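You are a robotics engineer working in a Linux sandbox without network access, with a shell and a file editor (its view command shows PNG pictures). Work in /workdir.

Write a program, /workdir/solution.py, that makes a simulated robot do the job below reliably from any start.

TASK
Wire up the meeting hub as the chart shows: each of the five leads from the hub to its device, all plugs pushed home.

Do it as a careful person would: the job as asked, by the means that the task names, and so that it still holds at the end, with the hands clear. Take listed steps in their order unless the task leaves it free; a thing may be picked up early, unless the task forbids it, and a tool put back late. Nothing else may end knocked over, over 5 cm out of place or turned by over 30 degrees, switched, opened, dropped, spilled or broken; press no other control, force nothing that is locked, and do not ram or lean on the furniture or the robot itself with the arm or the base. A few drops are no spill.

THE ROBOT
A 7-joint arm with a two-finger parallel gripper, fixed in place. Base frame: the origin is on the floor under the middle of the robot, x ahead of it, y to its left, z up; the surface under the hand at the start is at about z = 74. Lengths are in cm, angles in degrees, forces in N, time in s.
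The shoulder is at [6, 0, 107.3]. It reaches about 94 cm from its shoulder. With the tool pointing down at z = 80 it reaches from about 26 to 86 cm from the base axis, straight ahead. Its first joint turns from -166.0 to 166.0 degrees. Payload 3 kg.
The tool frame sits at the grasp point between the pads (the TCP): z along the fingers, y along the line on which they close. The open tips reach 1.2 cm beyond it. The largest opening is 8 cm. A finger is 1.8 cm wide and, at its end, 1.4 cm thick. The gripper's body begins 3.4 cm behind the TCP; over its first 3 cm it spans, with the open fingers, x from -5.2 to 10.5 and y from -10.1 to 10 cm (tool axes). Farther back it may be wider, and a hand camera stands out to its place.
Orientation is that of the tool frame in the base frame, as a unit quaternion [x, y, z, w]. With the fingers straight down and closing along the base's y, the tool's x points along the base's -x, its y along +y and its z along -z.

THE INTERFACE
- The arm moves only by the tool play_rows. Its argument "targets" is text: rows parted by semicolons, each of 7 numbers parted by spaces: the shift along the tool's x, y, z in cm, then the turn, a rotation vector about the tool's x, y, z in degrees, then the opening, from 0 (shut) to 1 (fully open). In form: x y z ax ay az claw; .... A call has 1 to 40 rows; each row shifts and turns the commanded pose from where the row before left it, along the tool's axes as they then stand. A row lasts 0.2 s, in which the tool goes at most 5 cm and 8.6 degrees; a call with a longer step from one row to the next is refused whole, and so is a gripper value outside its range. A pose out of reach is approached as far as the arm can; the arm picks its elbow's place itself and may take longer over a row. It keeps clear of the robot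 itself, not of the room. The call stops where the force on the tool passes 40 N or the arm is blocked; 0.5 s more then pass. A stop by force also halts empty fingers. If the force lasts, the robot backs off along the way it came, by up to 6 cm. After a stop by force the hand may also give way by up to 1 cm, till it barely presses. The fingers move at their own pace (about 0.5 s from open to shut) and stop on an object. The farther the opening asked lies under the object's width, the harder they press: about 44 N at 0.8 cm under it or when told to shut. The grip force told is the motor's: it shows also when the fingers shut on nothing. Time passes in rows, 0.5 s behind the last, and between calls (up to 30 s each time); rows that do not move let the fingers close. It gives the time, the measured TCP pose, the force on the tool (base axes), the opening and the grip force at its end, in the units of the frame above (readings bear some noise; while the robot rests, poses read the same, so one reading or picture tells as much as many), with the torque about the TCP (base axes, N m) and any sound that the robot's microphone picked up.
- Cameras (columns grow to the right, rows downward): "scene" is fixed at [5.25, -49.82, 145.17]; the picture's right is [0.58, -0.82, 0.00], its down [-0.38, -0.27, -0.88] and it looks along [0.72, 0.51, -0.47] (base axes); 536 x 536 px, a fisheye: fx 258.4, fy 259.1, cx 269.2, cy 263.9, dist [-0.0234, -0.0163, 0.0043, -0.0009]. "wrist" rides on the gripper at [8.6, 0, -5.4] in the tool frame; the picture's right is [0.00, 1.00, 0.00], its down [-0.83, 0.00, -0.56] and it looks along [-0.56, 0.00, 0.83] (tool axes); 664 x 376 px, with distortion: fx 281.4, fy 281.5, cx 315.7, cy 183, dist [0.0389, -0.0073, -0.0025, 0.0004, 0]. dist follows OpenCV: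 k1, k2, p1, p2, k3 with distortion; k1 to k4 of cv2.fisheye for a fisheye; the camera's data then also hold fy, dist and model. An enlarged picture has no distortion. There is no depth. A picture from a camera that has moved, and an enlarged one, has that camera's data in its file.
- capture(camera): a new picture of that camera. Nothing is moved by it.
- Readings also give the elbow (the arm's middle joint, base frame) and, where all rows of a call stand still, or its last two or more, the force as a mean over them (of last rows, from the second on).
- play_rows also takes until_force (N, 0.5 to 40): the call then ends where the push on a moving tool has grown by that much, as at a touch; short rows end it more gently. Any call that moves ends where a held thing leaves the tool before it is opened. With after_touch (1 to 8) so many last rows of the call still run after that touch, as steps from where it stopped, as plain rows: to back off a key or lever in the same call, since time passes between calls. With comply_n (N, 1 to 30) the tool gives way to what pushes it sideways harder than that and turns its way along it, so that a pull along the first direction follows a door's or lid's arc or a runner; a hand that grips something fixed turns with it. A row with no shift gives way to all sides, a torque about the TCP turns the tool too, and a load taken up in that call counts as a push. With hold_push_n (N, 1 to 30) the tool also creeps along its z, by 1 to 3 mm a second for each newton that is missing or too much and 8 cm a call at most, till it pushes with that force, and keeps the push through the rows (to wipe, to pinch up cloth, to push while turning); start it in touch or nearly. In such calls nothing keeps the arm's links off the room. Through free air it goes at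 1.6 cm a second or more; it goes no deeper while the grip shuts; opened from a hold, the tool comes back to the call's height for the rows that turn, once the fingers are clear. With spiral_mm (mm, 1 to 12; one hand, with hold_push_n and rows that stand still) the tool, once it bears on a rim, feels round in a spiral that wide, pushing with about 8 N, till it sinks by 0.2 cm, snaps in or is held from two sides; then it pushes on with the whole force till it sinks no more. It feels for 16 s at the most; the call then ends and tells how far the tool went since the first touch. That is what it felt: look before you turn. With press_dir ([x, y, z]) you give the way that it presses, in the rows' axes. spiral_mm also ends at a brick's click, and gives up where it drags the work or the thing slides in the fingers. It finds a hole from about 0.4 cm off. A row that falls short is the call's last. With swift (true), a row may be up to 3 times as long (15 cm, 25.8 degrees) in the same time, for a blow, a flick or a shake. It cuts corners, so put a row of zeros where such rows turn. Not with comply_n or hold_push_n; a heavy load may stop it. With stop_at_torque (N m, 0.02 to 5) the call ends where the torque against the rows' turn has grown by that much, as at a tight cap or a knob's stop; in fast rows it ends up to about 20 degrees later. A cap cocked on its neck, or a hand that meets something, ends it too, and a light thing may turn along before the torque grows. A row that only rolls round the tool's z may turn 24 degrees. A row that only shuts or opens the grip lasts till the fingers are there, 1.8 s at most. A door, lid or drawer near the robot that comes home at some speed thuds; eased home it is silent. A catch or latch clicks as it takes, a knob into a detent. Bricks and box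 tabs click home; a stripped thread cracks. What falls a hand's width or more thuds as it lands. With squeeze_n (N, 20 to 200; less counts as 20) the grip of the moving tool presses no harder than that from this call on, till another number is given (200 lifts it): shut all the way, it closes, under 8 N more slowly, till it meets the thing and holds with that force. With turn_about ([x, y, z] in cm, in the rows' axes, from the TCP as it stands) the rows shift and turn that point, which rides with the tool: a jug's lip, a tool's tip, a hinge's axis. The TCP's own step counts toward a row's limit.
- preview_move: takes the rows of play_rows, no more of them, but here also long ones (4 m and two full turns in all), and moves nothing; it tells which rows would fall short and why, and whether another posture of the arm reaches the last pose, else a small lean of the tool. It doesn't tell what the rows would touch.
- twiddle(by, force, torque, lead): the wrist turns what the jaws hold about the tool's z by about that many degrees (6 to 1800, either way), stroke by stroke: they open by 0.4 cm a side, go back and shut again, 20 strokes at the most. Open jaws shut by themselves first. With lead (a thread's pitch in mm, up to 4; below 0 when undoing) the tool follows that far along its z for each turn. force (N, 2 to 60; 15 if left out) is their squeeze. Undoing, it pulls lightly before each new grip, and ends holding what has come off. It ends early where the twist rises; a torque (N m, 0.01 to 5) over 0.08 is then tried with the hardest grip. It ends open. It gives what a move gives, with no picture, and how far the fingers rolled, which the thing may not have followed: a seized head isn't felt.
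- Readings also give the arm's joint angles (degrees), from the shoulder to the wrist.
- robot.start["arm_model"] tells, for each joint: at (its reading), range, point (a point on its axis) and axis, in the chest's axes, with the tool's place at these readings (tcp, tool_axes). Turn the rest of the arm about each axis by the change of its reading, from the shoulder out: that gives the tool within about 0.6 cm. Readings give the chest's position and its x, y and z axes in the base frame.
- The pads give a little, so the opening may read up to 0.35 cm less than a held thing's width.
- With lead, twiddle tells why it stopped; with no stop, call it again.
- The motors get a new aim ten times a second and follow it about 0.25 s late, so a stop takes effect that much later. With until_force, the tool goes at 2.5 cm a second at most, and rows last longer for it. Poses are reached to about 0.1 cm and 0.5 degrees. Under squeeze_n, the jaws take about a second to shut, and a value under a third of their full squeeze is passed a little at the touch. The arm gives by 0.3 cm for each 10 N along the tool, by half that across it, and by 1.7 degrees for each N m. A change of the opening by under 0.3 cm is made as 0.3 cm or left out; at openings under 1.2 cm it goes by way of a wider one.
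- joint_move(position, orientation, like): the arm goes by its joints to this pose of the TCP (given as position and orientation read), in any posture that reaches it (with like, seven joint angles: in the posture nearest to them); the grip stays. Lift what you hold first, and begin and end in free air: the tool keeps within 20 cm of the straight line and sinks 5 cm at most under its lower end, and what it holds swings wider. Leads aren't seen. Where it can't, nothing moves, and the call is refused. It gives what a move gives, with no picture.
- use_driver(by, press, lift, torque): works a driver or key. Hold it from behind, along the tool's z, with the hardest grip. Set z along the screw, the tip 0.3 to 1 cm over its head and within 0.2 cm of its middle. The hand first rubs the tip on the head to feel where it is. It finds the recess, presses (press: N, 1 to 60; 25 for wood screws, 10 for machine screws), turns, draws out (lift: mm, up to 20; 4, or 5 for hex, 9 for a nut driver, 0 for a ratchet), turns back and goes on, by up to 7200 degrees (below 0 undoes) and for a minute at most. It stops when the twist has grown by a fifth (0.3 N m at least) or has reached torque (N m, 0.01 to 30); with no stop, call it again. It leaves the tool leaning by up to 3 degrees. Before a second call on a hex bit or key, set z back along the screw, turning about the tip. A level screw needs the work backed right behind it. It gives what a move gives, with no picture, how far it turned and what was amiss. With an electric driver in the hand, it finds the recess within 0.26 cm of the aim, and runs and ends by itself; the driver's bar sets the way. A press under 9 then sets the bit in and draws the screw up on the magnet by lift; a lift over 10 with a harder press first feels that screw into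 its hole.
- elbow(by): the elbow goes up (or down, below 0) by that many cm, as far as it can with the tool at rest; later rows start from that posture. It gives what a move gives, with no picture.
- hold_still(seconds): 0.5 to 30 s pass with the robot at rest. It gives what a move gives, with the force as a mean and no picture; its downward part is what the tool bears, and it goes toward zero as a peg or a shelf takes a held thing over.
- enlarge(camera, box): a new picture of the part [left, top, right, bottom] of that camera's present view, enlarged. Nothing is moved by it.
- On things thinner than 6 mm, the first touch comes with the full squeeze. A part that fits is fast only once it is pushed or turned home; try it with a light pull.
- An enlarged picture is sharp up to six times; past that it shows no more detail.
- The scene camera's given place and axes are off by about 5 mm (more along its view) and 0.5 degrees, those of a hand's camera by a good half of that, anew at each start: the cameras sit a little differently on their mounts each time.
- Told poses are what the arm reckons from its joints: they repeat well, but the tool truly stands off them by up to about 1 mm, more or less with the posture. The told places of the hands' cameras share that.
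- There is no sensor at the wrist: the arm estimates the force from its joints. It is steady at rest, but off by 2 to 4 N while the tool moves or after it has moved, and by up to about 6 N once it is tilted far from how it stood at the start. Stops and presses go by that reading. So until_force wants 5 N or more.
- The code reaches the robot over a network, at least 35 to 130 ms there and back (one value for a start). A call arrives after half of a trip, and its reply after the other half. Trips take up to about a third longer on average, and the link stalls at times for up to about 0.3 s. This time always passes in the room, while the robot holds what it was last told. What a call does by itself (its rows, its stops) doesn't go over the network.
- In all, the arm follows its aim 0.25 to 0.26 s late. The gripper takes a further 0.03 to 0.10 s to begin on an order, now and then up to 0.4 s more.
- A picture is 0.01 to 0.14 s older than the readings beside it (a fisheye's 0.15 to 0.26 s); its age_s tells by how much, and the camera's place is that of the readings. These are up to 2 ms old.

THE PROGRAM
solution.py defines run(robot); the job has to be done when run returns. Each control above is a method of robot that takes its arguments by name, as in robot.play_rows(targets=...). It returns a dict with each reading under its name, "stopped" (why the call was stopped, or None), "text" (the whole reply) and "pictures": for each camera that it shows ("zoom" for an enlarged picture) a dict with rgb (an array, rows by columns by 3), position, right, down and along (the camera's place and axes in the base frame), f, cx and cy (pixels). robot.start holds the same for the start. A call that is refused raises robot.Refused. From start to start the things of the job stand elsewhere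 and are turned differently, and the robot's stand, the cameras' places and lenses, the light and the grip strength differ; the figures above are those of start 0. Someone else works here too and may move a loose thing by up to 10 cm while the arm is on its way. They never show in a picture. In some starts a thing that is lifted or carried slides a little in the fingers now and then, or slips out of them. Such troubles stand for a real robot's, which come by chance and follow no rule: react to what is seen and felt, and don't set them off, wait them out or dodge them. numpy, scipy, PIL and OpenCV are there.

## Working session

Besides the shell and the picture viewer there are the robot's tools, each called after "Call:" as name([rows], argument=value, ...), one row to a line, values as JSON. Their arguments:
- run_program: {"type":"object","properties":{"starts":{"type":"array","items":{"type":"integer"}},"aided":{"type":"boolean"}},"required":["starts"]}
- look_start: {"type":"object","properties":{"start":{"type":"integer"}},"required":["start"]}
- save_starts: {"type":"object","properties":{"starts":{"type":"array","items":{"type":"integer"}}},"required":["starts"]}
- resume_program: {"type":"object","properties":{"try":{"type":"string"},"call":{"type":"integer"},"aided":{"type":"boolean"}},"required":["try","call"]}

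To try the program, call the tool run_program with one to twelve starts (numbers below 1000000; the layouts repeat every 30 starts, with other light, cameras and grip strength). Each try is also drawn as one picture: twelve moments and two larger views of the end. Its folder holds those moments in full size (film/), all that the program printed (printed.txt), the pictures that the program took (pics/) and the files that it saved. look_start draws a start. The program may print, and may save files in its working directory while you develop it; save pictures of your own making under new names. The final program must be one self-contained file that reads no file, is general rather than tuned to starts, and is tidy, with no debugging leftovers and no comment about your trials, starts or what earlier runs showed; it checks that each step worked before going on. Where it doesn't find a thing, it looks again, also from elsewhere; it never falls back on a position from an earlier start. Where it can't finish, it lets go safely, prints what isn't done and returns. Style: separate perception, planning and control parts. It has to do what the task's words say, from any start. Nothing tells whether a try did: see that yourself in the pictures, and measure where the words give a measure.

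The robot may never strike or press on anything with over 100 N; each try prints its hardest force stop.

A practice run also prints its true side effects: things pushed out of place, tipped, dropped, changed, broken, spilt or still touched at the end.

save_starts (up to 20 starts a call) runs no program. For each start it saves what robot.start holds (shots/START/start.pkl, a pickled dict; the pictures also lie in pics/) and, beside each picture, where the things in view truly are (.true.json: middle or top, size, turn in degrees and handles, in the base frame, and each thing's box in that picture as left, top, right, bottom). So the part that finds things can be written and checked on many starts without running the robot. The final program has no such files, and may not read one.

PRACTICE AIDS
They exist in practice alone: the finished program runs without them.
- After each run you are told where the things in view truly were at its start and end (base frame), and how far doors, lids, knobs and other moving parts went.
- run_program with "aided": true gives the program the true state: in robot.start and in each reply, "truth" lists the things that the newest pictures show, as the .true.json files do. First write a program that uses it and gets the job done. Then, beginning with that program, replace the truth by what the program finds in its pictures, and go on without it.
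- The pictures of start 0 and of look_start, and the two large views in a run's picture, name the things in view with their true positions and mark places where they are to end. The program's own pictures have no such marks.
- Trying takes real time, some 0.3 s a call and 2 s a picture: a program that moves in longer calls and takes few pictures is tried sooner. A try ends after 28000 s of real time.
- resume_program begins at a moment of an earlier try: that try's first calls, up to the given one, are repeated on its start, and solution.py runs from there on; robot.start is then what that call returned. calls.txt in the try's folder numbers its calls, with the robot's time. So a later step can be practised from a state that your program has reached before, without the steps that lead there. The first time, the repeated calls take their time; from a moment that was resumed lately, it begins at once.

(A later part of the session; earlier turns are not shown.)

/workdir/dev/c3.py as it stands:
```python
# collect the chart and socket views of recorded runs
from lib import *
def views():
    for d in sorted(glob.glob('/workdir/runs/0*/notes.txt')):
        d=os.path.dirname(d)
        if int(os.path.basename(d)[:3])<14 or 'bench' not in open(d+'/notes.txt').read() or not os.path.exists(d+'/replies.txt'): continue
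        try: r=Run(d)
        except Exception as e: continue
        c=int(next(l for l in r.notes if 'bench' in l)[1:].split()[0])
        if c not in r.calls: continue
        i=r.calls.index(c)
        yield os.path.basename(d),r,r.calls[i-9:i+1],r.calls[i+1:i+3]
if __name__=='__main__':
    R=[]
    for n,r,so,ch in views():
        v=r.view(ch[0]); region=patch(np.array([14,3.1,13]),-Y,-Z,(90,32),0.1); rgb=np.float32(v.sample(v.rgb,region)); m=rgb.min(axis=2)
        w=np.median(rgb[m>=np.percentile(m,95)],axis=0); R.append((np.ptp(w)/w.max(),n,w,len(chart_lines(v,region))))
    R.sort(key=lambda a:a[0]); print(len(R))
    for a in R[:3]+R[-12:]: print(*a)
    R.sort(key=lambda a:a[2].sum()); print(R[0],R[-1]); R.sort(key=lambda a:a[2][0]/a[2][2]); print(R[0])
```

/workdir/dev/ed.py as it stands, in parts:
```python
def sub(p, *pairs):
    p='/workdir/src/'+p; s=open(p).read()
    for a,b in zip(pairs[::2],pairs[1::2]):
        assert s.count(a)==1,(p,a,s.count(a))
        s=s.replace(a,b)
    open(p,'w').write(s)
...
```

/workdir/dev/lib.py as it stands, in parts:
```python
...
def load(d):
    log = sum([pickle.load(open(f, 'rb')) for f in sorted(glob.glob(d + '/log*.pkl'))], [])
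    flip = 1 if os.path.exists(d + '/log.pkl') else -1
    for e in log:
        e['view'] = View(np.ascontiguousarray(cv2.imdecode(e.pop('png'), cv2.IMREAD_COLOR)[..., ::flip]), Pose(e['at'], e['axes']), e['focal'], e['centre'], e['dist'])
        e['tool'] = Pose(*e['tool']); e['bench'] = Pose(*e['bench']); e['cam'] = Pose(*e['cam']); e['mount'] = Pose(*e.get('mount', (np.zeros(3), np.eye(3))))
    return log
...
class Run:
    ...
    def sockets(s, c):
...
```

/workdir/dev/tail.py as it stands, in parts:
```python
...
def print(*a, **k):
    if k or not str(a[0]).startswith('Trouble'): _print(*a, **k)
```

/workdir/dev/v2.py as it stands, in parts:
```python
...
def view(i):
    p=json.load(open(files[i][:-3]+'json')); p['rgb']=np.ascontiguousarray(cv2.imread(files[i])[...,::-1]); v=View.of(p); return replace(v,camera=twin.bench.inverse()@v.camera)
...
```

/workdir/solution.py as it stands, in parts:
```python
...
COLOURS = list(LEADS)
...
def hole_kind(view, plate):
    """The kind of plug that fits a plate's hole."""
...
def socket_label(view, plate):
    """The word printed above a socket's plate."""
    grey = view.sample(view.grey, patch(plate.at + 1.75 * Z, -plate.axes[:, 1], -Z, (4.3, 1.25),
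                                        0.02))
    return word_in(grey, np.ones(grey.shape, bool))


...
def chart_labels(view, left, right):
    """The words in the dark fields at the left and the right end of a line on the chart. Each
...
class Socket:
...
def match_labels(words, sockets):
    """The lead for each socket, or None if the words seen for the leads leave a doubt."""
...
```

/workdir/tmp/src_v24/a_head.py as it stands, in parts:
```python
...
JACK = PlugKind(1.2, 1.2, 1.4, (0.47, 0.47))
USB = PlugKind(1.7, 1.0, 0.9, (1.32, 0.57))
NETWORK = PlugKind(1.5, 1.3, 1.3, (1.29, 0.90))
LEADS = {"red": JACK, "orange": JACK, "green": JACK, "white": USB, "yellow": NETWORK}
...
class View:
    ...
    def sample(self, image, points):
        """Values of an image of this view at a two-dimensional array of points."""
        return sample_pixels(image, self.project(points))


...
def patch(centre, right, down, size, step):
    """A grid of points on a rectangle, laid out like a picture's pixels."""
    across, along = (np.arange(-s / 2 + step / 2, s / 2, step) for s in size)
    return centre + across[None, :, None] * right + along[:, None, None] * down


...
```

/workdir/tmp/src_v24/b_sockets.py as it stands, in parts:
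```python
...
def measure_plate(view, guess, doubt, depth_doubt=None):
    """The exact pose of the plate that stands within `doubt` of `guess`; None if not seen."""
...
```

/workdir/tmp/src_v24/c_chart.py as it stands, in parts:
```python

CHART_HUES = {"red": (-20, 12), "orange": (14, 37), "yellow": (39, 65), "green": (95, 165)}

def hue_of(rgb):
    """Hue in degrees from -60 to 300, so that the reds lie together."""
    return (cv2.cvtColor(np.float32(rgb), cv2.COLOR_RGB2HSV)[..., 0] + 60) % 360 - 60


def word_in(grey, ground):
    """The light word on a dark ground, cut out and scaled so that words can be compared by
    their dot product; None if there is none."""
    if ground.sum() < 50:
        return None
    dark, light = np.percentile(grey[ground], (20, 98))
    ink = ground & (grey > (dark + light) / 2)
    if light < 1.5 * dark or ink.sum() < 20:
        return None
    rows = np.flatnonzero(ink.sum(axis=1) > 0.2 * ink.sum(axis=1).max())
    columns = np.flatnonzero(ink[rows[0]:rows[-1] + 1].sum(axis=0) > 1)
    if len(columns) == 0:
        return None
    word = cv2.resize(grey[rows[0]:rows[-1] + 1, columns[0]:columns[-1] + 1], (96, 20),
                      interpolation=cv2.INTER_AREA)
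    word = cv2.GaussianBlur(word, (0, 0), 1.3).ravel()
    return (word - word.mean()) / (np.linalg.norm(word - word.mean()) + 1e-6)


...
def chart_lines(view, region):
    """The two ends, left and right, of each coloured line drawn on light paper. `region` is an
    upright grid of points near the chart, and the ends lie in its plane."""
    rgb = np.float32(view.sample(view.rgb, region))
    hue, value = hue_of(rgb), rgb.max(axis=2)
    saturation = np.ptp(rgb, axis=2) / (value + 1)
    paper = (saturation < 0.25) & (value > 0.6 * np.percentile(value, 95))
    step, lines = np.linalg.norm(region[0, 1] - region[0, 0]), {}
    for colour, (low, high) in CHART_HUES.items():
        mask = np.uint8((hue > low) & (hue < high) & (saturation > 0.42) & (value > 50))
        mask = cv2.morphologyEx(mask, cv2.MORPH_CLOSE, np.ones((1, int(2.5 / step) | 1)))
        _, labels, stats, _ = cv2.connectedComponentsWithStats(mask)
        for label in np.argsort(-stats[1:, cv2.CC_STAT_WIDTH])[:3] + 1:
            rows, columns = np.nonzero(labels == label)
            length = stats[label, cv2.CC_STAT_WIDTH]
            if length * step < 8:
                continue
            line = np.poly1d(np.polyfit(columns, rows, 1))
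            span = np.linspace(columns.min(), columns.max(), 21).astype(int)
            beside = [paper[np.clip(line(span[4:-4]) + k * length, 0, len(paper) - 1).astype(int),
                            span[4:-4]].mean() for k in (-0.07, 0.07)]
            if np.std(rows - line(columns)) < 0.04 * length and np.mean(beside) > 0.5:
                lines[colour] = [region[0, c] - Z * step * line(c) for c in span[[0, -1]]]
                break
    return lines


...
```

```bash
cd /workdir; sed -n 1,140p src/g_job.py; grep -n "LEADS" -B12 -A12 src/a_head.py | sed -n 1,80p; sed -n 95,160p src/b_sockets.py
```

```text
# ======================================================================================
# The job
# ======================================================================================

class Job:
    """Looks, chooses a step and makes it, round after round, till all plugs are home."""

    MOST_ROUNDS = 60
    HOPELESS = 35       # no step is tried that costs more
    HOME_GAP = 0.3      # a plug that has not snapped in stands out by more

    def __init__(self, robot):
        self.arm = Arm(robot)
        self.sockets = []
        self.attempts = Counter()       # for each socket, how often its end was worked on
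        self.setbacks = Counter()       # and how often that failed
        self.tried = []                 # the grasps made so far, each with its socket
        self.doubtful = set()           # sockets that a failed attempt may have left a plug in
        self.askew = set()              # sockets whose plug has sat askew in the fingers
        self.holding = None             # the grasp by which something is in the fingers
        self.table_z = 0.0              # where the fingers last felt the table

    def visit(self, pose):
        """Travel to a pose. Tells whether the hand got there."""
        try:
            self.arm.travel(pose)
        except Caught:
            raise
        except Trouble as trouble:
            note('visit', trouble)
            return False
        return True

    def visit_one_of(self, poses):
        if not any(map(self.visit, poses)):
            raise Trouble("there is no way to look at a place")

    # ---- getting to know the bench

    def glimpse_row(self):
        """Look round from above till some socket plates are seen in a line."""
        arm, plates = self.arm, []
        first = np.clip(heading_of(arm.pose.at), 0, 50)
        for (radius, height, lean), swing in product(((44, 28, 12), (39, 30, 18), (54, 30, 5)),
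                                                     (0, 35, -35, 70, -70)):
            ahead, left = direction(first + swing), direction(first + swing + 90)
            if not self.visit(Pose(radius * ahead + height * Z, hand_axes(first + swing, lean))):
                continue
            for side in (-35, 0, 35):
                middle = (radius + 22) * ahead + side * left + SOCKET_HEIGHT * Z
                plates += find_plates(arm.look(rectangle(middle, ahead, left, (32, 44))))
            row = line_up(plates)
            if len(row) >= len(LEADS):
                return row
        raise Trouble("the sockets were not found")

    def find_row(self):
        """Go along the row both ways till all sockets are seen; sets the bench frame."""
        arm, plates = self.arm, self.set_bench(self.glimpse_row())
        for distance, lean in ((32, 8), (26, 15), (36, 0)):
            for outward in (Y, -Y):
                middle = 8 * outward + SOCKET_HEIGHT * Z
                while any((middle - plate.at) @ outward < 12 for plate in line_up(plates)):
                    if any(map(self.visit, lookouts(arm.camera_on_tool, middle, distance, lean))):
                        plates += find_plates(arm.look(rectangle(middle, Y, Z, (46, 14))))
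                    middle = middle + 16 * outward
            row = line_up(plates)
            note('row', len(row), len(plates))
            if len(row) == 2 * len(LEADS):
                return self.set_bench(row)
        raise Trouble("not all ten sockets were found")

    def set_bench(self, plates):
        """Lay the bench frame along a row of plates. Gives them in the new frame."""
        places = np.array([p.at for p in plates])
        bench = Pose(places.mean(axis=0) - SOCKET_HEIGHT * Z, row_axes(places, plates[0].heading))
        self.arm.move_bench(bench)
        return [Pose(bench.local(place)) for place in places]

    def calibrate(self, hub):
        """Learn how the camera sits on the hand by seeing the hub's plates from many sides."""
        arm, sightings, middle = self.arm, [], np.mean([p.at for p in hub], axis=0)
        for aside, *stance in ((0, 40, 10, 0, 0), (0, 32, 10, 0, 55), (14, 30, 5, 0, 0),
                               (0, 23, 20, -33, 0), (0, 20, 25, 0, 0), (0, 23, 20, 33, 0),
                               (-14, 30, 5, 0, 0), (0, 32, 10, 0, -55)):
            if not self.visit(viewpoint(arm.camera_on_tool, middle + aside * Y, *stance)):
                continue
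            view = arm.look(rectangle(middle, Y, Z, (24, 5)))
            plates = [measure_plate(view, guess, 1.3) for guess in hub]
            sightings += [(view.camera, i, view.camera.local(plate.at))
                          for i, plate in enumerate(plates) if plate]
        if len(sightings) < 3 * len(hub):
            raise Trouble("the hub's sockets could not be measured")
        arm.mount, miss = calibrate_mount(sightings, [p.at for p in hub])
        note('mount', len(sightings), arm.mount.at.round(2), Rotation.from_matrix(arm.mount.axes).as_rotvec(degrees=True).round(2), round(miss, 3))
        if miss > 0.1:
            raise Trouble("the views of the hub don't agree")

    def study_socket(self, guess, on_hub, distance):
        """Measure a socket, and read its kind and its label."""
        arm = self.arm
        for lean, heading in ((18, 0), (8, 15), (8, -15)):
            if not self.visit(viewpoint(arm.camera_on_tool, guess.at, distance, lean, heading)):
                continue
            view = arm.look(rectangle(guess.at + 0.6 * Z, Y, Z, (7.5, 5.5)))
            plate = measure_plate(view, guess, 1.3)
            label = socket_label(view, plate) if plate else None
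            if label is not None:
                return Socket(plate, hole_kind(view, plate), label, on_hub)
        raise Trouble("a socket could not be made out")

    def read_chart(self):
        """Give each socket its lead, by the words at the two ends of the chart's lines. Tells
        whether they all matched a label."""
        arm = self.arm
        groups = [[s for s in self.sockets if s.on_hub == on_hub] for on_hub in (True, False)]
        words = [{colour: [] for colour in COLOURS} for _ in groups]
        middle = np.mean([s.plate.at[1] for s in groups[0]])
        for aside, height in ((0, 33), (14, 33), (-14, 33), (7, 27), (-7, 27), (28, 33), (-28, 33)):
            if not self.visit(Pose(np.array([-12, middle + aside, height]), hand_axes(0, 28))):
                continue
            region = patch(np.array([14, middle + aside, 13]), -Y, -Z, (90, 32), 0.1)
            lines = chart_lines(arm.look(), region)
            if not lines:
                continue
            ends = np.concatenate(list(lines.values()))
            view = arm.look(np.vstack([ends + 14 * Y + 3 * Z, ends - 14 * Y - 3 * Z]))
            for colour, line in chart_lines(view, region).items():
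                for seen, readings in zip(words, chart_labels(view, *line)):
                    seen[colour] += readings
            leads = [match_labels(seen, group) for seen, group in zip(words, groups)]
            note('chart', len(lines), [l and ''.join(c[0] for c in l) for l in leads])
            if all(leads):
                for socket, colour in zip(sum(groups, []), sum(leads, [])):
                    socket.colour = colour
                return True
        return False

22-
23-@dataclass(frozen=True)
24-class PlugKind:
25-    width: float
26-    height: float
27-    tip: float          # length of the metal tip
28-    hole: tuple         # width and height of the socket's hole
29-
30-
31-JACK = PlugKind(1.2, 1.2, 1.4, (0.47, 0.47))
32-USB = PlugKind(1.7, 1.0, 0.9, (1.32, 0.57))
33-NETWORK = PlugKind(1.5, 1.3, 1.3, (1.29, 0.90))
34:LEADS = {"red": JACK, "orange": JACK, "green": JACK, "white": USB, "yellow": NETWORK}
35:COLOURS = list(LEADS)
36-
37-BODY_LENGTH = 3.0       # a plug's moulded body
38-CORD_WIDTH = 0.45
39-PLATE = (2.8, 2.0)      # the light plate round a socket
40-SOCKET_HEIGHT = 3.2     # above the table
41-TABLE_Z = 74.0          # in the base frame, roughly
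42-
43-X, Y, Z = np.eye(3)
44-
45-
46-class Trouble(Exception):
47-    """A step did not work."""
    numbers = start = np.array(start, float)
    for reach in reaches:
        points, normals = outline(numbers)
        pixels = view.project(points(numbers))
        offsets, steepness = edge_offsets(image, pixels, normals, reach)
        good = view.sees(points(numbers)) & (steepness > 0.3 * np.percentile(steepness, 70))
        weights = np.minimum(steepness / (np.percentile(steepness, 70) + 1e-6), 1)[good]
        edges = pixels + offsets[:, None] * normals

        def misses(trial):
            return ((view.project(points(trial)) - edges) * normals).sum(axis=1)[good]

        def costs(trial):
            scale = max(0.7, reach / 6)
            robust = scale * np.sqrt(np.log1p((misses(trial) / scale) ** 2))
            return np.r_[weights * robust * np.sign(misses(trial)), (trial - start) / spread]

        numbers = least_squares(costs, numbers, x_scale=spread, max_nfev=15).x
    return numbers, float((np.abs(misses(numbers)) < 1.5).sum() / len(good))


def outward_normals(tangents, pixels):
    normals = tangents[:, ::-1] * [1, -1] / np.linalg.norm(tangents, axis=1, keepdims=True)
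    return normals * np.sign((normals * (pixels - pixels.mean(axis=0))).sum(axis=1))[:, None]


def light_rectangle(image, size, border):
    """The column and row at which an image best shows a light rectangle, `size` pixels large,
    with a darker border on all four sides; they are those of the border's top left corner."""
    columns, rows = size
    sides = np.zeros((4, rows + 2 * border, columns + 2 * border), np.float32)
    for turns, side in enumerate(sides):
        strip = np.rot90(side, turns)[:2 * border, border:-border]
        strip[:border], strip[border:] = -1 / strip.size, 1 / strip.size
    contrast = np.array([cv2.matchTemplate(image, side, cv2.TM_CCORR) for side in sides])
    return np.array(cv2.minMaxLoc(contrast.min(axis=0) + contrast.mean(axis=0))[3])


def measure_plate(view, guess, doubt, depth_doubt=None):
    """The exact pose of the plate that stands within `doubt` of `guess`; None if not seen."""
    right, step, border = -guess.axes[:, 1], 0.05, 0.2
    if not view.sees(rectangle(guess.at, right, -Z, PLATE)).all():
        return None
    grey = view.sample(view.grey, patch(guess.at, right, -Z, np.add(PLATE, 2 * (doubt + border)),
                                        step))
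    across, down = step * light_rectangle(np.sqrt(grey), [round(s / step) for s in PLATE],
                                          round(border / step)) - doubt
    guess = guess.shifted(across * right - down * Z)

    corners = rectangle(guess.at, right, -Z, PLATE)
    if not view.sees(corners).all():
        return None
    shares = np.linspace(0.1, 0.9, 12)[:, None]
    sides = list(zip(corners, np.roll(corners, -1, axis=0)))
    rim = np.vstack([a + shares * (b - a) for a, b in sides])
    tangents = np.vstack([np.tile(view.project(b) - view.project(a), (len(shares), 1))
                          for a, b in sides])
    normals = outward_normals(tangents, view.project(rim))
    reach = max(4.0, 0.15 * view.focal[0] / view.camera.local(guess.at)[2])
    shift, share = fit_outline(view, view.grey,
                               lambda _: (lambda s: rim + guess.axes @ s, normals), np.zeros(3),
                               np.array([depth_doubt or doubt, doubt, doubt]), (reach, 3, 3))
    return guess.shifted(guess.axes @ shift) if share > 0.65 else None


def hole_kind(view, plate):
```

```bash
cd /workdir; sed -n 1,110p src/d_leads.py; cat dev/lib.py; nproc; ls runs | tail -15
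```

```text
# ======================================================================================
# Perception: leads and plugs
# ======================================================================================

def sort_colours(rgb, seen):
    """Masks of the bare table and of each lead's colour in a picture of the table top.

    Colours are taken relative to the table round about, which cancels shadows and colour cast.
    """
    rgb = rgb.astype(np.float32) + 1
    relative = rgb / np.median(rgb[seen], axis=0).astype(np.float32)
    light = relative.mean(axis=2)
    bare = seen & (np.ptp(relative, axis=2) < 0.22 * light) & (light > 0.4) & (light < 1.7)
    weight = cv2.blur(bare.astype(np.float32), (41, 41)) + 1e-3
    relative /= ((cv2.blur(light * bare, (41, 41)) + 1e-3) / weight)[..., None]
    hue, chroma, peak = hue_of(relative), np.ptp(relative, axis=2), relative.max(axis=2)
    white = (relative.min(axis=2) > 1.15) & (peak > 1.6) & (chroma < 0.55 * peak)
    warm = ~white & (chroma > 0.65) & (chroma > 0.45 * peak)
    masks = {"red": warm & (hue > -20) & (hue <= 13),
             "orange": warm & (hue > 13) & (hue <= 30),
             "yellow": warm & (hue > 30) & (hue <= 60),
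             "green": (chroma > 0.27) & (hue > 80) & (hue < 150),
             "white": white}
    return bare, {colour: mask & seen for colour, mask in masks.items()}


def without_specks(mask, least_cells):
    _, labels, stats, _ = cv2.connectedComponentsWithStats(mask.astype(np.uint8))
    return mask & (stats[:, cv2.CC_STAT_AREA] >= least_cells)[labels]


def disc(radius):
    return cv2.getStructuringElement(cv2.MORPH_ELLIPSE, (2 * radius + 1, 2 * radius + 1))


def morphed(mask, operation, radius):
    return cv2.morphologyEx(mask.astype(np.uint8), operation, disc(radius)).astype(bool)


def without_glints(masks):
    """The leads' masks, with small spots of another colour given to the lead they lie on."""
    solid = {colour: without_specks(mask, 80) for colour, mask in masks.items()}
    spots = np.any([masks[colour] & ~solid[colour] for colour in masks], axis=0)
    glints = {colour: spots & morphed(solid[colour], cv2.MORPH_CLOSE, 6) for colour in masks}
    anywhere = np.any(list(glints.values()), axis=0)
    return {colour: (mask & ~anywhere) | glints[colour] for colour, mask in masks.items()}


def beside_fingers(view, points):
    """Which points the open fingers don't hide."""
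    q = view.camera.local(points)
    return (q[..., 1] < 0.24 * q[..., 2]) | (np.abs(q[..., 0]) < 0.3 * q[..., 2])


class TableMap:
    """The table before the sockets as seen from above, with a mask for each lead."""

    STEP = 0.1
    HEIGHT = 0.5        # of the plane that the pictures are laid on
    OVERHANG = 12.0     # so far from a seated plug, its cord hangs higher than a loose plug

    def __init__(self, right, left, seats, depth=33.0):
        """`seats` are the colours and places of the plugs that sit in sockets."""
        self.low, self.seats = np.array([-depth, right]), seats
        xs, ys = np.arange(-depth, -0.15, self.STEP), np.arange(right, left, self.STEP)
        self.points = np.stack(np.meshgrid(xs, ys, [self.HEIGHT], indexing="ij"), -1)[:, :, 0]
        shape = self.points.shape[:2]
        self.aside = np.full(shape, np.inf)     # how far from the side each cell was seen
        self.bare, self.table = np.zeros(shape, bool), np.zeros(shape, bool)
        self.leads = {colour: np.zeros(shape, bool) for colour in COLOURS}
        self.hanging = np.zeros(shape, bool)    # the leads where they are above the table

    def add(self, view, overrule=False):
        """Take what a view shows more squarely than those before it, or all that it shows."""
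        seen = view.sees(self.points) & beside_fingers(view, self.points)
        aside = np.abs(self.points[..., 1] - view.camera.at[1])
        better = seen & (overrule | (aside < self.aside))
        if not better.any():
            return
        bare, masks = sort_colours(view.sample(view.rgb, self.points), seen)
        self.aside[better], self.bare[better] = aside[better], bare[better]
        cells = np.argwhere(without_specks(morphed(self.bare, cv2.MORPH_OPEN, 3), 400))
        if len(cells):
            self.table = cv2.fillConvexPoly(np.zeros(seen.shape, np.uint8), cv2.convexHull(
                cells[:, ::-1].astype(np.int32)), 1).astype(bool)
        for colour, mask in without_glints(masks).items():
            self.leads[colour][better] = without_specks(mask & self.table, 12)[better]
        self.hanging[:] = False
        for colour, seat in self.seats:
            self.hanging |= self._hanging_from(colour, seat)

    def _hanging_from(self, colour, seat):
        apart = np.hypot(self.points[..., 0] - seat[0], self.points[..., 1] - seat[1])
        lead = self.leads[colour] & (apart < self.OVERHANG)
        _, labels = cv2.connectedComponents(
            np.uint8(morphed(lead, cv2.MORPH_DILATE, 8) | (apart < 1)))
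        return lead & (labels == labels.flat[np.argmin(apart)])

    def others(self, colour):
        return np.any([mask for name, mask in self.leads.items() if name != colour], axis=0)

    def uppermost(self, colours, place):
        """Of two leads that cross at a place, the one on top: it is seen there in one piece."""
        around = patch(place, X, Y, (1.7, 1.7), self.STEP)

        def largest_piece(colour):
            mask = np.uint8(self.read(self.leads[colour], around) > 0.5) & disc(8)
            return cv2.connectedComponentsWithStats(mask)[2][1:, cv2.CC_STAT_AREA].max(initial=0)
import glob, sys, pickle, os
_ns = globals()
for _f in sorted(glob.glob('/workdir/src/*.py')):
    exec(compile(open(_f).read(), _f, 'exec'), _ns)
sys.path.insert(0, '/workdir/dev')
from mont import mont
def load(d):
    log = sum([pickle.load(open(f, 'rb')) for f in sorted(glob.glob(d + '/log*.pkl'))], [])
    flip = 1 if os.path.exists(d + '/log.pkl') else -1
    for e in log:
        e['view'] = View(np.ascontiguousarray(cv2.imdecode(e.pop('png'), cv2.IMREAD_COLOR)[..., ::flip]), Pose(e['at'], e['axes']), e['focal'], e['centre'], e['dist'])
        e['tool'] = Pose(*e['tool']); e['bench'] = Pose(*e['bench']); e['cam'] = Pose(*e['cam']); e['mount'] = Pose(*e.get('mount', (np.zeros(3), np.eye(3))))
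    return log
def rundir(s):
    return sorted(glob.glob('/workdir/runs/*_start%s' % s))[-1] if isinstance(s, int) or s.isdigit() else s
def note(*a): print(*a, end=" | ")
PAL = dict(red=(255,40,40), orange=(255,150,0), green=(0,220,0), white=(255,255,255), yellow=(240,240,0))
def draw_map(t, k=1):
    im = np.zeros(t.table.shape + (3,), np.uint8); im[t.table] = (40,50,80)
    for c, m in t.leads.items(): im[m] = PAL[c]
    return cv2.resize(im[::-1, ::-1], None, fx=k, fy=k, interpolation=cv2.INTER_NEAREST)
def map_px(t, p, k=1):
    c = (np.asarray(p)[..., :2] - t.low) / t.STEP
    return np.round((np.array(t.table.shape) - 0.5 - c)[..., ::-1] * k).astype(np.int32)
def true_plugs(e):
    out = []
    for th in e['truth'] or []:
        if th['name'].endswith('plug'):
            c = th['name'].split()[0]; h = th['yaw'] + 90
            p = Pose(np.array(th['centre']) + direction(h) * (1.0 - LEADS[c].tip) / 2, turn(Z, h))
            out.append((c, e['bench'].inverse() @ p, th))
    return out
import re, json
def nums(s): return [float(v) for v in re.findall(r'-?\d+\.?\d*(?:e[-+]\d+)?', s)]
class Run:
    """Views of a run from its pics/ folder."""
    def __init__(s, d):
        s.d = d = rundir(d); s.notes = open(d + '/notes.txt').read().splitlines()
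        m = nums(next(l for l in s.notes if 'mount' in l).split('mount')[1]); s.mount = small_pose(m[1:7])
        b = nums(next(l for l in s.notes if 'bench' in l).split('bench')[1]); s.bench = Pose(np.array(b[:3]), turn(Z, b[3]))
        moves = {int(l.split()[0]) for l in open(d + '/replies.txt')} | {int(l[1:].split()[0]) for l in s.notes if 'refused' in l}
        files = sorted(glob.glob(d + '/pics/*.png'), key=lambda f: int(os.path.basename(f).split('_')[0]))[2:]
        s.files = dict(zip([c for c in range(1, max(moves) + 5) if c not in moves], files))
        s.calls = sorted(s.files)
    def before(s, c): return max(k for k in s.calls if k <= c)
    def view(s, c):
        f = s.files[s.before(c)]; p = json.load(open(f[:-3] + 'json')); p['rgb'] = np.ascontiguousarray(cv2.imread(f)[..., ::-1])
        v = View.of(p); return replace(v, camera=s.bench.inverse() @ v.camera @ s.mount)
    def sockets(s, c):
        ys=[40.5,25.5,11.9,7.5,3.1,-1.3,-5.7,-16.4,-26.9,-38.1]; cs='green red green red orange white yellow orange white yellow'.split()
        out=[Socket(Pose(np.array([0,y,3.2])),LEADS[k],None,2<=i<=6,k) for i,(y,k) in enumerate(zip(ys,cs))]; cur=None
        for l in s.notes:
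            if l.startswith('[') and int(l[1:].split()[0])<=c:
                if ' END ' in l:
                    cur=next(o for o in out if str(o) in l)
                    if len(l.split()[-1])==10:
                        for o,f in zip(out,l.split()[-1]): o.filled=f=='1'
                if '] in ' in l: cur.filled=True
        s.cur=cur
        return out
    def table(s, c, close=True, sockets=None):
        """The map after the close look at call c."""
        i = s.calls.index(s.before(c)); t = TableMap(-60, 63, [(o.colour,o.seat.at) for o in sockets or s.sockets(c) if o.filled])
        for k in s.calls[i - 5:i]: t.add(s.view(k))
        if close: t.add(s.view(c), overrule=True)
        return t
    def job(s, c):
        st = pickle.load(open('/workdir/shots/%d/start.pkl' % (int(s.d.split('start')[-1].split('_')[0]) % 30), 'rb'))
        class R: start = st
        j = Job(R); j.arm.move_bench(j.arm.bench.inverse() @ s.bench); j.arm.mount = s.mount; j.sockets = s.sockets(c)
        l = [l for l in open(s.d + '/replies.txt') if int(l.split()[0]) <= c][-1]
        j.arm.reading = dict(st, **{'joint angles': nums(l.split('joint angles')[1])[:7]})
        return j
2
037_start12007
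038_start12007
039_start12007
040_start12005
040_start12006
040_start12016
040_start12019
040_start12023
040_start12025
040_start12027
040_start12029
040_start12035
040_start12049
040_start12052
040_start12058
```

```bash
cd /workdir; cp -r src tmp/src_v25; grep -n "def match_labels" -A28 src/*.py | cut -d- -f3-; grep -n "\.kind\b" src/*.py | head -30
cd dev; cat > c4.py <<'E'
from c3 import *
import time
old=chart_lines
def balanced(rgb):
    m=rgb.min(axis=2); white=np.median(rgb[m>=np.percentile(m,95)],axis=0)+1
    return rgb*white.mean()/white
D=[]
for n,r,so,ch in views():
    vs=[r.view(c) for c in ch]; S=[]
    for c,o in zip(so,r.sockets(0)):
        v=r.view(c); p=measure_plate(v,o.plate,1.3)
        if p is None: continue
        S.append((o.colour,v.sample(v.grey,patch(p.at,-p.axes[:,1],-Z,(2.2,1.5),0.02))))
    region=patch(np.array([14,3.1,13]),-Y,-Z,(90,32),0.1)
    D.append((n,[v.sample(v.rgb,region) for v in vs],S))
pickle.dump(D,open('/workdir/tmp/chart.pkl','wb')); print(len(D),sum(len(d[2]) for d in D))
E
time python c4.py
```

```text
src/e_plan.py:100:def match_labels(words, sockets):
    """The lead for each socket, or None if the words seen for the leads leave a doubt."""
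    scores = np.full((len(COLOURS), len(sockets)), -9.0)
    for i, colour in enumerate(COLOURS):
        fitting = [j for j, socket in enumerate(sockets) if socket.kind == LEADS[colour]]
        if len(fitting) == 1:
            scores[i, fitting] = 1.0
        elif fitting and words[colour]:
            likeness = np.array(words[colour]) @ np.array([sockets[j].label for j in fitting]).T
            scores[i, fitting] = likeness[np.argmax(likeness.max(axis=1))]
    leads, places = linear_sum_assignment(-scores)
    chosen, next_best = scores[leads, places], np.sort(scores, axis=1)[:, -2]
    if np.all((chosen > 0.8) & (chosen > next_best + 0.03)):
        return [COLOURS[i] for i in np.argsort(places)]
    return None


def viewpoint(camera_on_tool, target, distance, lean, heading=0.0, roll=0.0):
    """A tool pose from which the camera sees `target`, rolled about the line of sight."""
    axes = hand_axes(heading, lean)
    sight = axes @ camera_on_tool.axes @ turn(X, -6) @ Z
    axes = turn(sight, roll) @ axes
    return Pose(target - distance * sight - axes @ camera_on_tool.at, axes)


def lookouts(camera_on_tool, target, distance, lean):
    """Tool poses that see `target` from above, the steepest first; the later ones need less
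    reach."""
    return [viewpoint(camera_on_tool, target, distance, lean + more, heading)
src/e_plan.py:104:        fitting = [j for j, socket in enumerate(sockets) if socket.kind == LEADS[colour]]
src/e_plan.py:306:    plug, colour, width = end.plug, end.socket.colour, end.socket.kind.width
src/e_plan.py:340:    pose = tool_pose_to_seat(socket.seat, hold.plug_in_tool(socket.kind))
src/e_plan.py:341:    return Grasp(pose.shifted(-standing_out * X), socket.kind.width + 1.1, gap=CORD_WIDTH,
src/e_plan.py:342:                 slide_back=socket.kind.tip + 2, hold=hold)
src/e_plan.py:630:    before = home.shifted(-(socket.kind.tip + 0.6) * X)
src/g_job.py:244:        arm, kind = self.arm, end.socket.kind
src/g_job.py:301:        if arm.width < socket.kind.width - 0.4:
src/g_job.py:314:        arm, round_plug, plate = self.arm, held.place(2.0 * plug_corners(socket.kind)), None
src/g_job.py:332:        arm, tip = self.arm, socket.kind.tip
src/g_job.py:388:        self.take(grasp, socket.kind.width)
src/g_job.py:425:        self.take(grasp, socket.kind.width)
src/g_job.py:445:        return (cost + 2.5 * self.setbacks[end.socket] - (end.socket.kind is not JACK)
98 980
real	0m38.432s
user	0m34.559s
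sys	0m1.335s
```

```bash
cd /workdir/dev; python - <<'E'
from ed import *
sub('c_chart.py' if False else '/workdir/src/c_chart.py','''    rgb = np.float32(view.sample(view.rgb, region))
    hue, value''','''    rgb = without_cast(view.sample(view.rgb, region))
    hue, value''','''def word_in(grey, ground):''','''def without_cast(rgb):
    """A picture with its colours balanced so that its lightest parts are white."""
    rgb = np.float32(rgb)
    lightness = rgb.min(axis=2)
    white = np.median(rgb[lightness >= np.percentile(lightness, 95)], axis=0) + 1
    return rgb * white.mean() / white


def word_in(grey, ground):''')
E
cat ed.py; grep -n without_cast ../src/*.py
cat > c5.py <<'E'
from lib import *
D=pickle.load(open('/workdir/tmp/chart.pkl','rb'))
region=patch(np.array([14,3.1,13]),-Y,-Z,(90,32),0.1)
class V:
    def __init__(s,im): s.rgb=im
    def sample(s,a,b): return a
H={c:[] for c in CHART_HUES}; bad=0
for n,vs,S in D:
    for k,im in enumerate(vs):
        L=chart_lines(V(im),region)
        if len(L)<4: print(n,k,list(L))
        b=without_cast(im); hue=hue_of(b); sat=np.ptp(b,axis=2)/(b.max(axis=2)+1)
        for c,(l,r) in L.items():
            p=l+np.linspace(.2,.8,15)[:,None]*(r-l); col=np.round((region[0,0,1]-p[:,1])/0.1).astype(int); row=np.round((region[0,0,2]-p[:,2])/0.1).astype(int)
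            H[c].append((np.median(hue[row,col]),np.median(sat[row,col]),np.median(b.max(axis=2)[row,col]),np.linalg.norm(r-l)))
for c in H: print(c,CHART_HUES[c],np.percentile(H[c],[0,2,50,98,100],axis=0).T.round(2).tolist())
# holes
def k_old(grey):
    dark = grey < (np.percentile(grey, 1) + np.median(grey)) / 2
    size = np.array([dark.sum(axis=1).max(), dark.sum(axis=0).max()]) * .02
    return size
def k_new(grey,share=0.7):
    low=np.percentile(grey,1); dark = grey < low+share*(np.median(grey)-low)
    return np.array([dark.sum(axis=1).max(), dark.sum(axis=0).max()]) * .02
for name,f in [('old',k_old)]+[(s,lambda g,s=s:k_new(g,s)) for s in (.6,.7,.75,.8)]:
    M=[]
    for n,vs,S in D:
        for c,g in S:
            s=f(g); d={k:np.linalg.norm(s-k.hole) for k in (JACK,USB,NETWORK)}; t=d.pop(LEADS[c]); M.append((round(min(d.values())-t,2),n,c,s.round(2).tolist()))
    M.sort(); print(name,M[:5])
E
python c5.py
```

```text
def sub(p, *pairs):
    p='/workdir/src/'+p; s=open(p).read()
    for a,b in zip(pairs[::2],pairs[1::2]):
        assert s.count(a)==1,(p,a,s.count(a))
        s=s.replace(a,b)
    open(p,'w').write(s)
def between(p, a, b, new):
    p='/workdir/src/'+p; s=open(p).read()
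    i=s.index(a); j=s.index(b,i+1) if b else len(s)
    open(p,'w').write(s[:i]+new+s[j:])Traceback (most recent call last):
  File "<stdin>", line 2, in <module>
  File "/workdir/dev/ed.py", line 2, in sub
    p='/workdir/src/'+p; s=open(p).read()
                           ~~~~^^^
FileNotFoundError: [Errno 2] No such file or directory: '/workdir/src//workdir/src/c_chart.py'
Traceback (most recent call last):
  File "/workdir/dev/c5.py", line 12, in <module>
    b=without_cast(im); hue=hue_of(b); sat=np.ptp(b,axis=2)/(b.max(axis=2)+1)
      ^^^^^^^^^^^^
NameError: name 'without_cast' is not defined
```

```bash
cd /workdir/dev; python - <<'E'
from ed import *
sub('c_chart.py','''    rgb = np.float32(view.sample(view.rgb, region))
    hue, value''','''    rgb = without_cast(view.sample(view.rgb, region))
    hue, value''','''def word_in(grey, ground):''','''def without_cast(rgb):
    """A picture with its colours balanced so that its lightest parts are white."""
    rgb = np.float32(rgb)
    lightness = rgb.min(axis=2)
    white = np.median(rgb[lightness >= np.percentile(lightness, 95)], axis=0) + 1
    return rgb * white.mean() / white


def word_in(grey, ground):''')
E
python c5.py
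```

```text
019_start252 1 ['red', 'orange', 'green']
022_start342 0 ['red', 'orange', 'green']
022_start342 1 ['red', 'orange', 'green']
029_start6012 1 ['red', 'orange', 'green']
red (-20, 12) [[-0.74, 0.61, 1.71, 2.65, 3.67], [0.61, 0.61, 0.68, 0.73, 0.76], [102.93, 109.26, 144.69, 188.33, 201.41], [14.2, 14.2, 14.8, 15.3, 15.4]]
orange (14, 37) [[24.19, 24.47, 26.04, 27.65, 28.2], [0.67, 0.69, 0.77, 0.82, 0.84], [123.31, 128.07, 166.92, 218.94, 230.72], [14.9, 15.0, 15.6, 16.13, 16.3]]
yellow (39, 65) [[47.18, 48.33, 50.76, 52.24, 56.3], [0.68, 0.69, 0.77, 0.84, 0.87], [95.77, 99.92, 148.62, 209.32, 217.47], [16.5, 16.6, 17.3, 17.95, 18.11]]
green (95, 165) [[132.49, 133.74, 135.64, 137.8, 142.13], [0.44, 0.47, 0.53, 0.59, 0.61], [85.43, 91.1, 117.93, 157.36, 163.76], [13.4, 13.4, 14.0, 14.4, 14.5]]
old [(np.float64(0.29), '018_start254', 'yellow', [1.28, 0.88]), (np.float64(0.29), '018_start254', 'yellow', [1.3, 0.88]), (np.float64(0.29), '019_start252', 'yellow', [1.28, 0.88]), (np.float64(0.29), '019_start252', 'yellow', [1.3, 0.88]), (np.float64(0.29), '022_start358', 'yellow', [1.28, 0.88])]
0.6 [(np.float64(0.3), '016_start181', 'white', [1.34, 0.58]), (np.float64(0.3), '016_start181', 'white', [1.34, 0.58]), (np.float64(0.3), '016_start200', 'white', [1.34, 0.58]), (np.float64(0.3), '016_start200', 'white', [1.34, 0.58]), (np.float64(0.3), '016_start210', 'white', [1.34, 0.58])]
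0.7 [(np.float64(0.27), '017_start194', 'white', [1.34, 0.6]), (np.float64(0.27), '018_start242', 'white', [1.34, 0.6]), (np.float64(0.27), '018_start242', 'white', [1.34, 0.6]), (np.float64(0.27), '018_start263', 'white', [1.34, 0.6]), (np.float64(0.27), '021_start313', 'white', [1.34, 0.6])]
0.75 [(np.float64(0.25), '018_start241', 'yellow', [1.42, 0.94]), (np.float64(0.25), '021_start302', 'yellow', [1.42, 0.94]), (np.float64(0.26), '016_start210', 'white', [1.36, 0.6]), (np.float64(0.26), '018_start263', 'white', [1.36, 0.6]), (np.float64(0.26), '021_start316', 'white', [1.36, 0.6])]
0.8 [(np.float64(0.18), '018_start268', 'white', [1.46, 0.62]), (np.float64(0.18), '020_start279', 'white', [1.4, 0.64]), (np.float64(0.18), '021_start324', 'white', [1.38, 0.64]), (np.float64(0.19), '018_start248', 'white', [1.36, 0.64]), (np.float64(0.2), '017_start194', 'white', [1.46, 0.6])]
```

```bash
cd /workdir/dev; python - <<'E'
from ed import *
sub('c_chart.py','''{"red": (-20, 12), "orange": (14, 37), "yellow": (39, 65), "green": (95, 165)}''','''{"red": (-12, 12), "orange": (16, 36), "yellow": (41, 65), "green": (115, 160)}''','(saturation > 0.42)','(saturation > 0.36)','cv2.CC_STAT_WIDTH])[:3] + 1','cv2.CC_STAT_WIDTH])[:8] + 1')
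sub('b_sockets.py','dark = grey < (np.percentile(grey, 1) + np.median(grey)) / 2','dark = grey < 0.4 * np.percentile(grey, 1) + 0.6 * np.median(grey)')
E
python c5.py | head -12 | cut -c1-220; cat fake.py | head -40; python - <<'E'
import sys; sys.path.insert(0,'/workdir/dev')
import pickle,cv2,numpy as np
D=pickle.load(open('/workdir/tmp/chart.pkl','rb'))
ims=[vs[1] for n,vs,S in D if n in('019_start252','022_start342','029_start6012','040_start12052')]
cv2.imwrite('/workdir/tmp/m.png',np.vstack(ims)[...,::-1])
E
```

```text
019_start252 1 ['red', 'orange', 'green']
022_start342 0 ['red', 'orange', 'green']
022_start342 1 ['red', 'orange', 'green']
029_start6012 1 ['red', 'orange', 'green']
red (-12, 12) [[-0.13, 0.51, 1.71, 2.7, 3.69], [0.61, 0.61, 0.68, 0.73, 0.76], [102.93, 109.26, 144.69, 188.33, 201.41], [14.2, 14.3, 14.81, 15.3, 15.4]]
orange (16, 36) [[23.97, 24.48, 26.05, 27.6, 28.2], [0.67, 0.69, 0.77, 0.82, 0.84], [123.31, 128.07, 167.22, 218.94, 230.72], [14.9, 15.0, 15.61, 16.13, 16.3]]
yellow (41, 65) [[47.27, 48.33, 50.77, 52.29, 56.3], [0.68, 0.69, 0.77, 0.84, 0.87], [95.77, 99.91, 148.62, 209.32, 217.47], [16.5, 16.6, 17.3, 17.95, 18.11]]
green (115, 160) [[132.28, 133.7, 135.62, 137.68, 141.88], [0.45, 0.47, 0.54, 0.59, 0.61], [84.42, 91.1, 117.89, 157.36, 163.76], [13.5, 13.6, 14.1, 14.5, 14.6]]
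old [(np.float64(0.29), '018_start254', 'yellow', [1.28, 0.88]), (np.float64(0.29), '018_start254', 'yellow', [1.3, 0.88]), (np.float64(0.29), '019_start252', 'yellow', [1.28, 0.88]), (np.float64(0.29), '019_start252', '
0.6 [(np.float64(0.3), '016_start181', 'white', [1.34, 0.58]), (np.float64(0.3), '016_start181', 'white', [1.34, 0.58]), (np.float64(0.3), '016_start200', 'white', [1.34, 0.58]), (np.float64(0.3), '016_start200', 'white'
0.7 [(np.float64(0.27), '017_start194', 'white', [1.34, 0.6]), (np.float64(0.27), '018_start242', 'white', [1.34, 0.6]), (np.float64(0.27), '018_start242', 'white', [1.34, 0.6]), (np.float64(0.27), '018_start263', 'white
0.75 [(np.float64(0.25), '018_start241', 'yellow', [1.42, 0.94]), (np.float64(0.25), '021_start302', 'yellow', [1.42, 0.94]), (np.float64(0.26), '016_start210', 'white', [1.36, 0.6]), (np.float64(0.26), '018_start263', '
# fake.py start : replays learn_wiring on a run's pictures; writes tmp/state_START.txt
from lib import *
d=rundir(sys.argv[1]); n=int(sys.argv[1])
files=sorted(glob.glob(d+'/pics/*.png'),key=lambda f:(int(os.path.basename(f).split('_')[0]),f))
def pic(f):
    p=json.load(open(f[:-3]+'json')); p['rgb']=np.ascontiguousarray(cv2.imread(f)[...,::-1]); return p
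st=pickle.load(open('/workdir/shots/%d/start.pkl'%n,'rb'))
class R:
    start=st; it=iter(files[2:]); now=dict(st)
    class Refused(Exception): pass
    def joint_move(s,position,orientation,like):
        s.now=dict(s.now,position=position,orientation=orientation,stopped=None,text='',**{'joint angles':like}); return s.now
    def capture(s,camera): return dict(s.now,pictures={'wrist':pic(next(s.it))})
    def enlarge(s,camera,box): return dict(s.now,pictures={'zoom':pic(next(s.it))})
j=Job(R()); j.learn_wiring()
a=j.arm
state=dict(bench=(a.bench.at.tolist(),a.bench.axes.tolist()),mount=(a.mount.at.tolist(),a.mount.axes.tolist()),
  sockets=[(s.plate.at.tolist(),s.colour,bool(s.on_hub)) for s in j.sockets],model={k:np.asarray(v).tolist() for k,v in st['arm_model'].items()})
open('/workdir/tmp/state_%d.txt'%n,'w').write(repr(state)); print(); print(state['sockets'])
```

View /workdir/tmp/m.png

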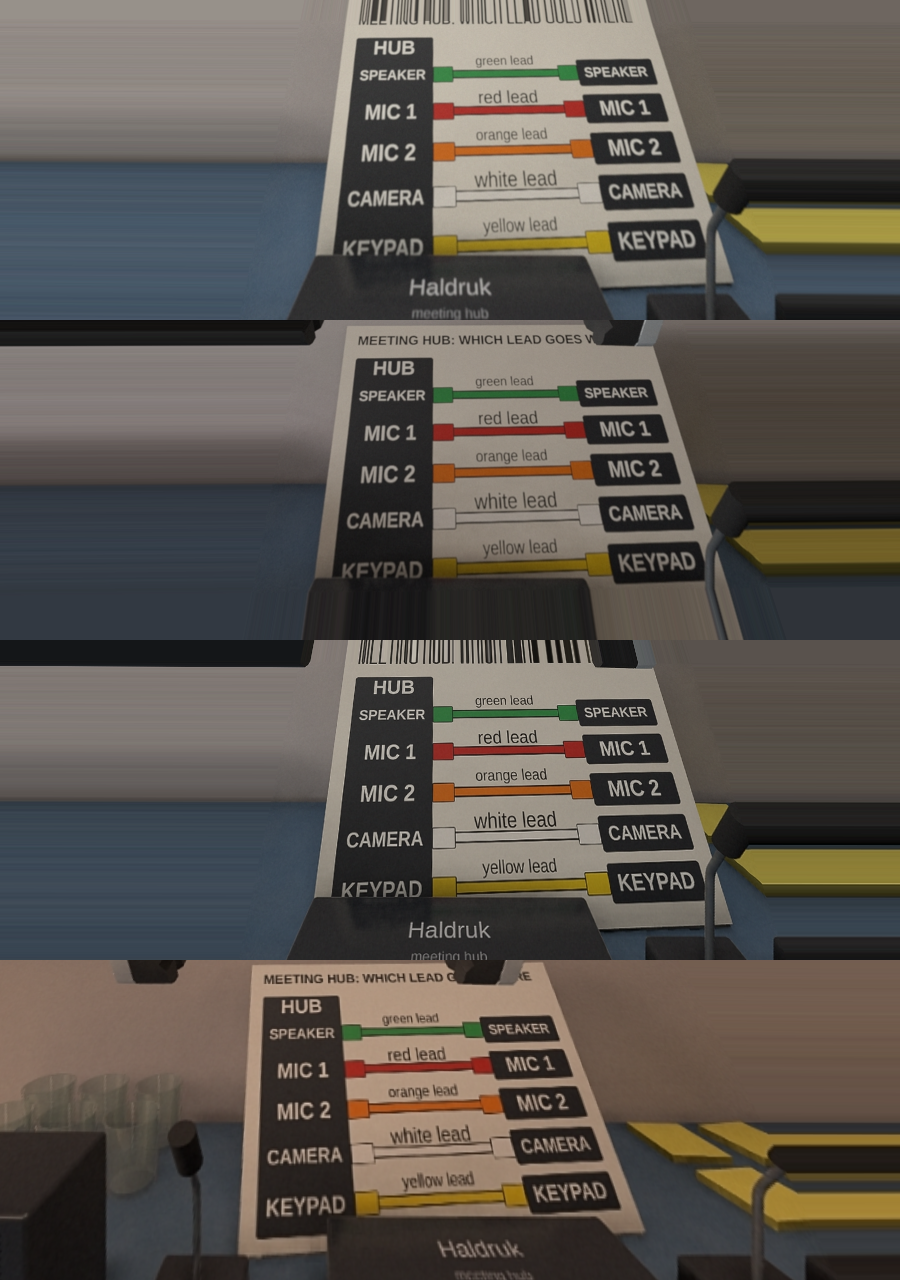

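```bash
cd /workdir/dev; cat > c6.py <<'E'
from c3 import *
ok=0;N=0
for i,(n,r,so,ch) in enumerate(views()):
    if i%2!=int(sys.argv[1]): continue
    S=[]
    for c,o in zip(so,r.sockets(0)):
        v=r.view(c); p=measure_plate(v,o.plate,1.3); S.append(Socket(p,hole_kind(v,p),socket_label(v,p),o.on_hub))
    groups=[[s for s in S if s.on_hub==h] for h in (True,False)]; words=[{c:[] for c in COLOURS} for _ in groups]
    v=r.view(ch[1]); region=patch(np.array([14,3.1,13]),-Y,-Z,(90,32),0.1)
    for colour,line in chart_lines(v,region).items():
        for seen,rd in zip(words,chart_labels(v,*line)): seen[colour]+=rd
    L=[l and ''.join(c[0] for c in l) for l in [match_labels(s,g) for s,g in zip(words,groups)]]
    N+=1; ok+=L==['growy']*2
    if L!=['growy']*2: print(n,L)
print(ok,N)
E
(python c6.py 0 & python c6.py 1; wait); cd ..; python dev/final.py; python -m py_compile solution.py; rm -rf __pycache__; cp solution.py tmp/final_v26.py; cp -r src tmp/src_v26
```

```text
49 49
49 49
2102 lines
```

Call:
run_program(starts=[12052,18004])

```text
start 12052: the program ran to its end; ended at 1011 s after 657 calls; force stops 0; side effects: none; picture: runs/042_start12052/film.png
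truly, at the start (base frame, cm): green lead middle [10.6, 51.8, 74.3]; green plug middle [16.7, 65.6, 74.6], turned -45.0 degrees; green plug middle [24.5, 57.9, 74.6], turned -45.0 degrees; red lead middle [7.7, 58.8, 74.3]; red plug middle [16.3, 71.3, 74.6], turned -56.0 degrees; red plug middle [22.5, 62.2, 74.6], turned -56.0 degrees; orange lead middle [47.2, 31.3, 74.3]; orange plug middle [50.2, 44.7, 74.6], turned -28.0 degrees; orange plug middle [59.9, 39.6, 74.6], turned -28.0 degrees; white lead middle [28.1, 36.3, 74.2]; white plug middle [29.0, 51.2, 74.5], turned -25.0 degrees; white plug middle [39.0, 46.5, 74.5], turned -25.0 degrees; yellow lead middle [31.4, 12.5, 74.0]; yellow plug middle [39.2, 25.5, 74.6], turned -52.0 degrees; yellow plug middle [45.9, 16.7, 74.6], turned -52.0 degrees
truly, at the end (base frame, cm): green lead middle [11.7, 58.3, 75.3]; green plug middle [10.2, 77.3, 77.2], turned -45.0 degrees; green plug middle [30.5, 57.1, 77.2], turned -45.0 degrees; red lead middle [17.3, 51.0, 75.3]; red plug middle [20.8, 66.7, 77.2], turned -45.0 degrees; red plug middle [33.6, 53.9, 77.2], turned -45.0 degrees; orange lead middle [33.1, 36.3, 75.2]; orange plug middle [36.7, 50.8, 77.2], turned -45.0 degrees; orange plug middle [50.5, 37.0, 77.2], turned -44.0 degrees; white lead middle [40.1, 32.1, 76.5]; white plug middle [39.6, 47.6, 77.1], turned -45.0 degrees; white plug middle [57.7, 29.5, 77.2], turned -46.0 degrees; yellow lead middle [46.1, 25.0, 75.3]; yellow plug middle [42.9, 44.6, 77.2], turned -45.0 degrees; yellow plug middle [65.8, 21.7, 77.2], turned -46.0 degrees; sticky note pad middle [79.3, 38.3, 74.5], turned -41.0 degrees
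All ten plugs are home.

start 18004: the program ran to its end; ended at 847 s after 549 calls; force stops 0; side effects: none; picture: runs/042_start18004/film.png
truly, at the start (base frame, cm): green lead middle [39.0, 30.4, 74.3]; green plug middle [51.0, 39.6, 74.6], turned -74.0 degrees; green plug middle [54.1, 29.1, 74.6], turned -74.0 degrees; red lead middle [32.6, 43.2, 74.3]; red plug middle [47.4, 46.4, 74.6], turned -99.0 degrees; red plug middle [45.7, 35.6, 74.6], turned -100.0 degrees; orange lead middle [38.5, -3.3, 74.3]; orange plug middle [52.4, 3.2, 74.6], turned -86.0 degrees; orange plug middle [52.8, -7.8, 74.6], turned -85.0 degrees; white lead middle [40.0, 6.9, 74.3]; white plug middle [54.3, 7.5, 74.5], turned -104.0 degrees; white plug middle [51.7, -3.2, 74.5], turned -104.0 degrees; yellow lead middle [33.7, -14.7, 74.4]; yellow plug middle [42.9, -2.8, 74.6], turned -62.0 degrees; yellow plug middle [48.5, -12.2, 74.6], turned -58.0 degrees
truly, at the end (base frame, cm): green lead middle [44.4, 38.2, 75.4]; green plug middle [56.9, 52.5, 77.2], turned -90.0 degrees; green plug middle [56.9, 23.8, 77.2], turned -90.0 degrees; red lead middle [43.3, 27.5, 75.2]; red plug middle [56.9, 37.5, 77.1], turned -90.0 degrees; red plug middle [56.9, 19.4, 77.2], turned -90.0 degrees; orange lead middle [43.8, 3.0, 75.2]; orange plug middle [56.9, 15.0, 77.2], turned -90.0 degrees; orange plug middle [56.9, -4.5, 77.2], turned -90.0 degrees; white lead middle [44.2, -0.6, 75.5]; white plug middle [56.6, 10.6, 77.2], turned -90.0 degrees; white plug middle [56.6, -15.0, 77.2], turned -90.0 degrees; yellow lead middle [45.2, -10.1, 75.4]; yellow plug middle [56.8, 6.2, 77.2], turned -90.0 degrees; yellow plug middle [56.8, -26.2, 77.2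], turned -91.0 degrees; sticky note pad middle [78.2, -24.0, 74.5], turned -86.0 degrees
All ten plugs are home.
```

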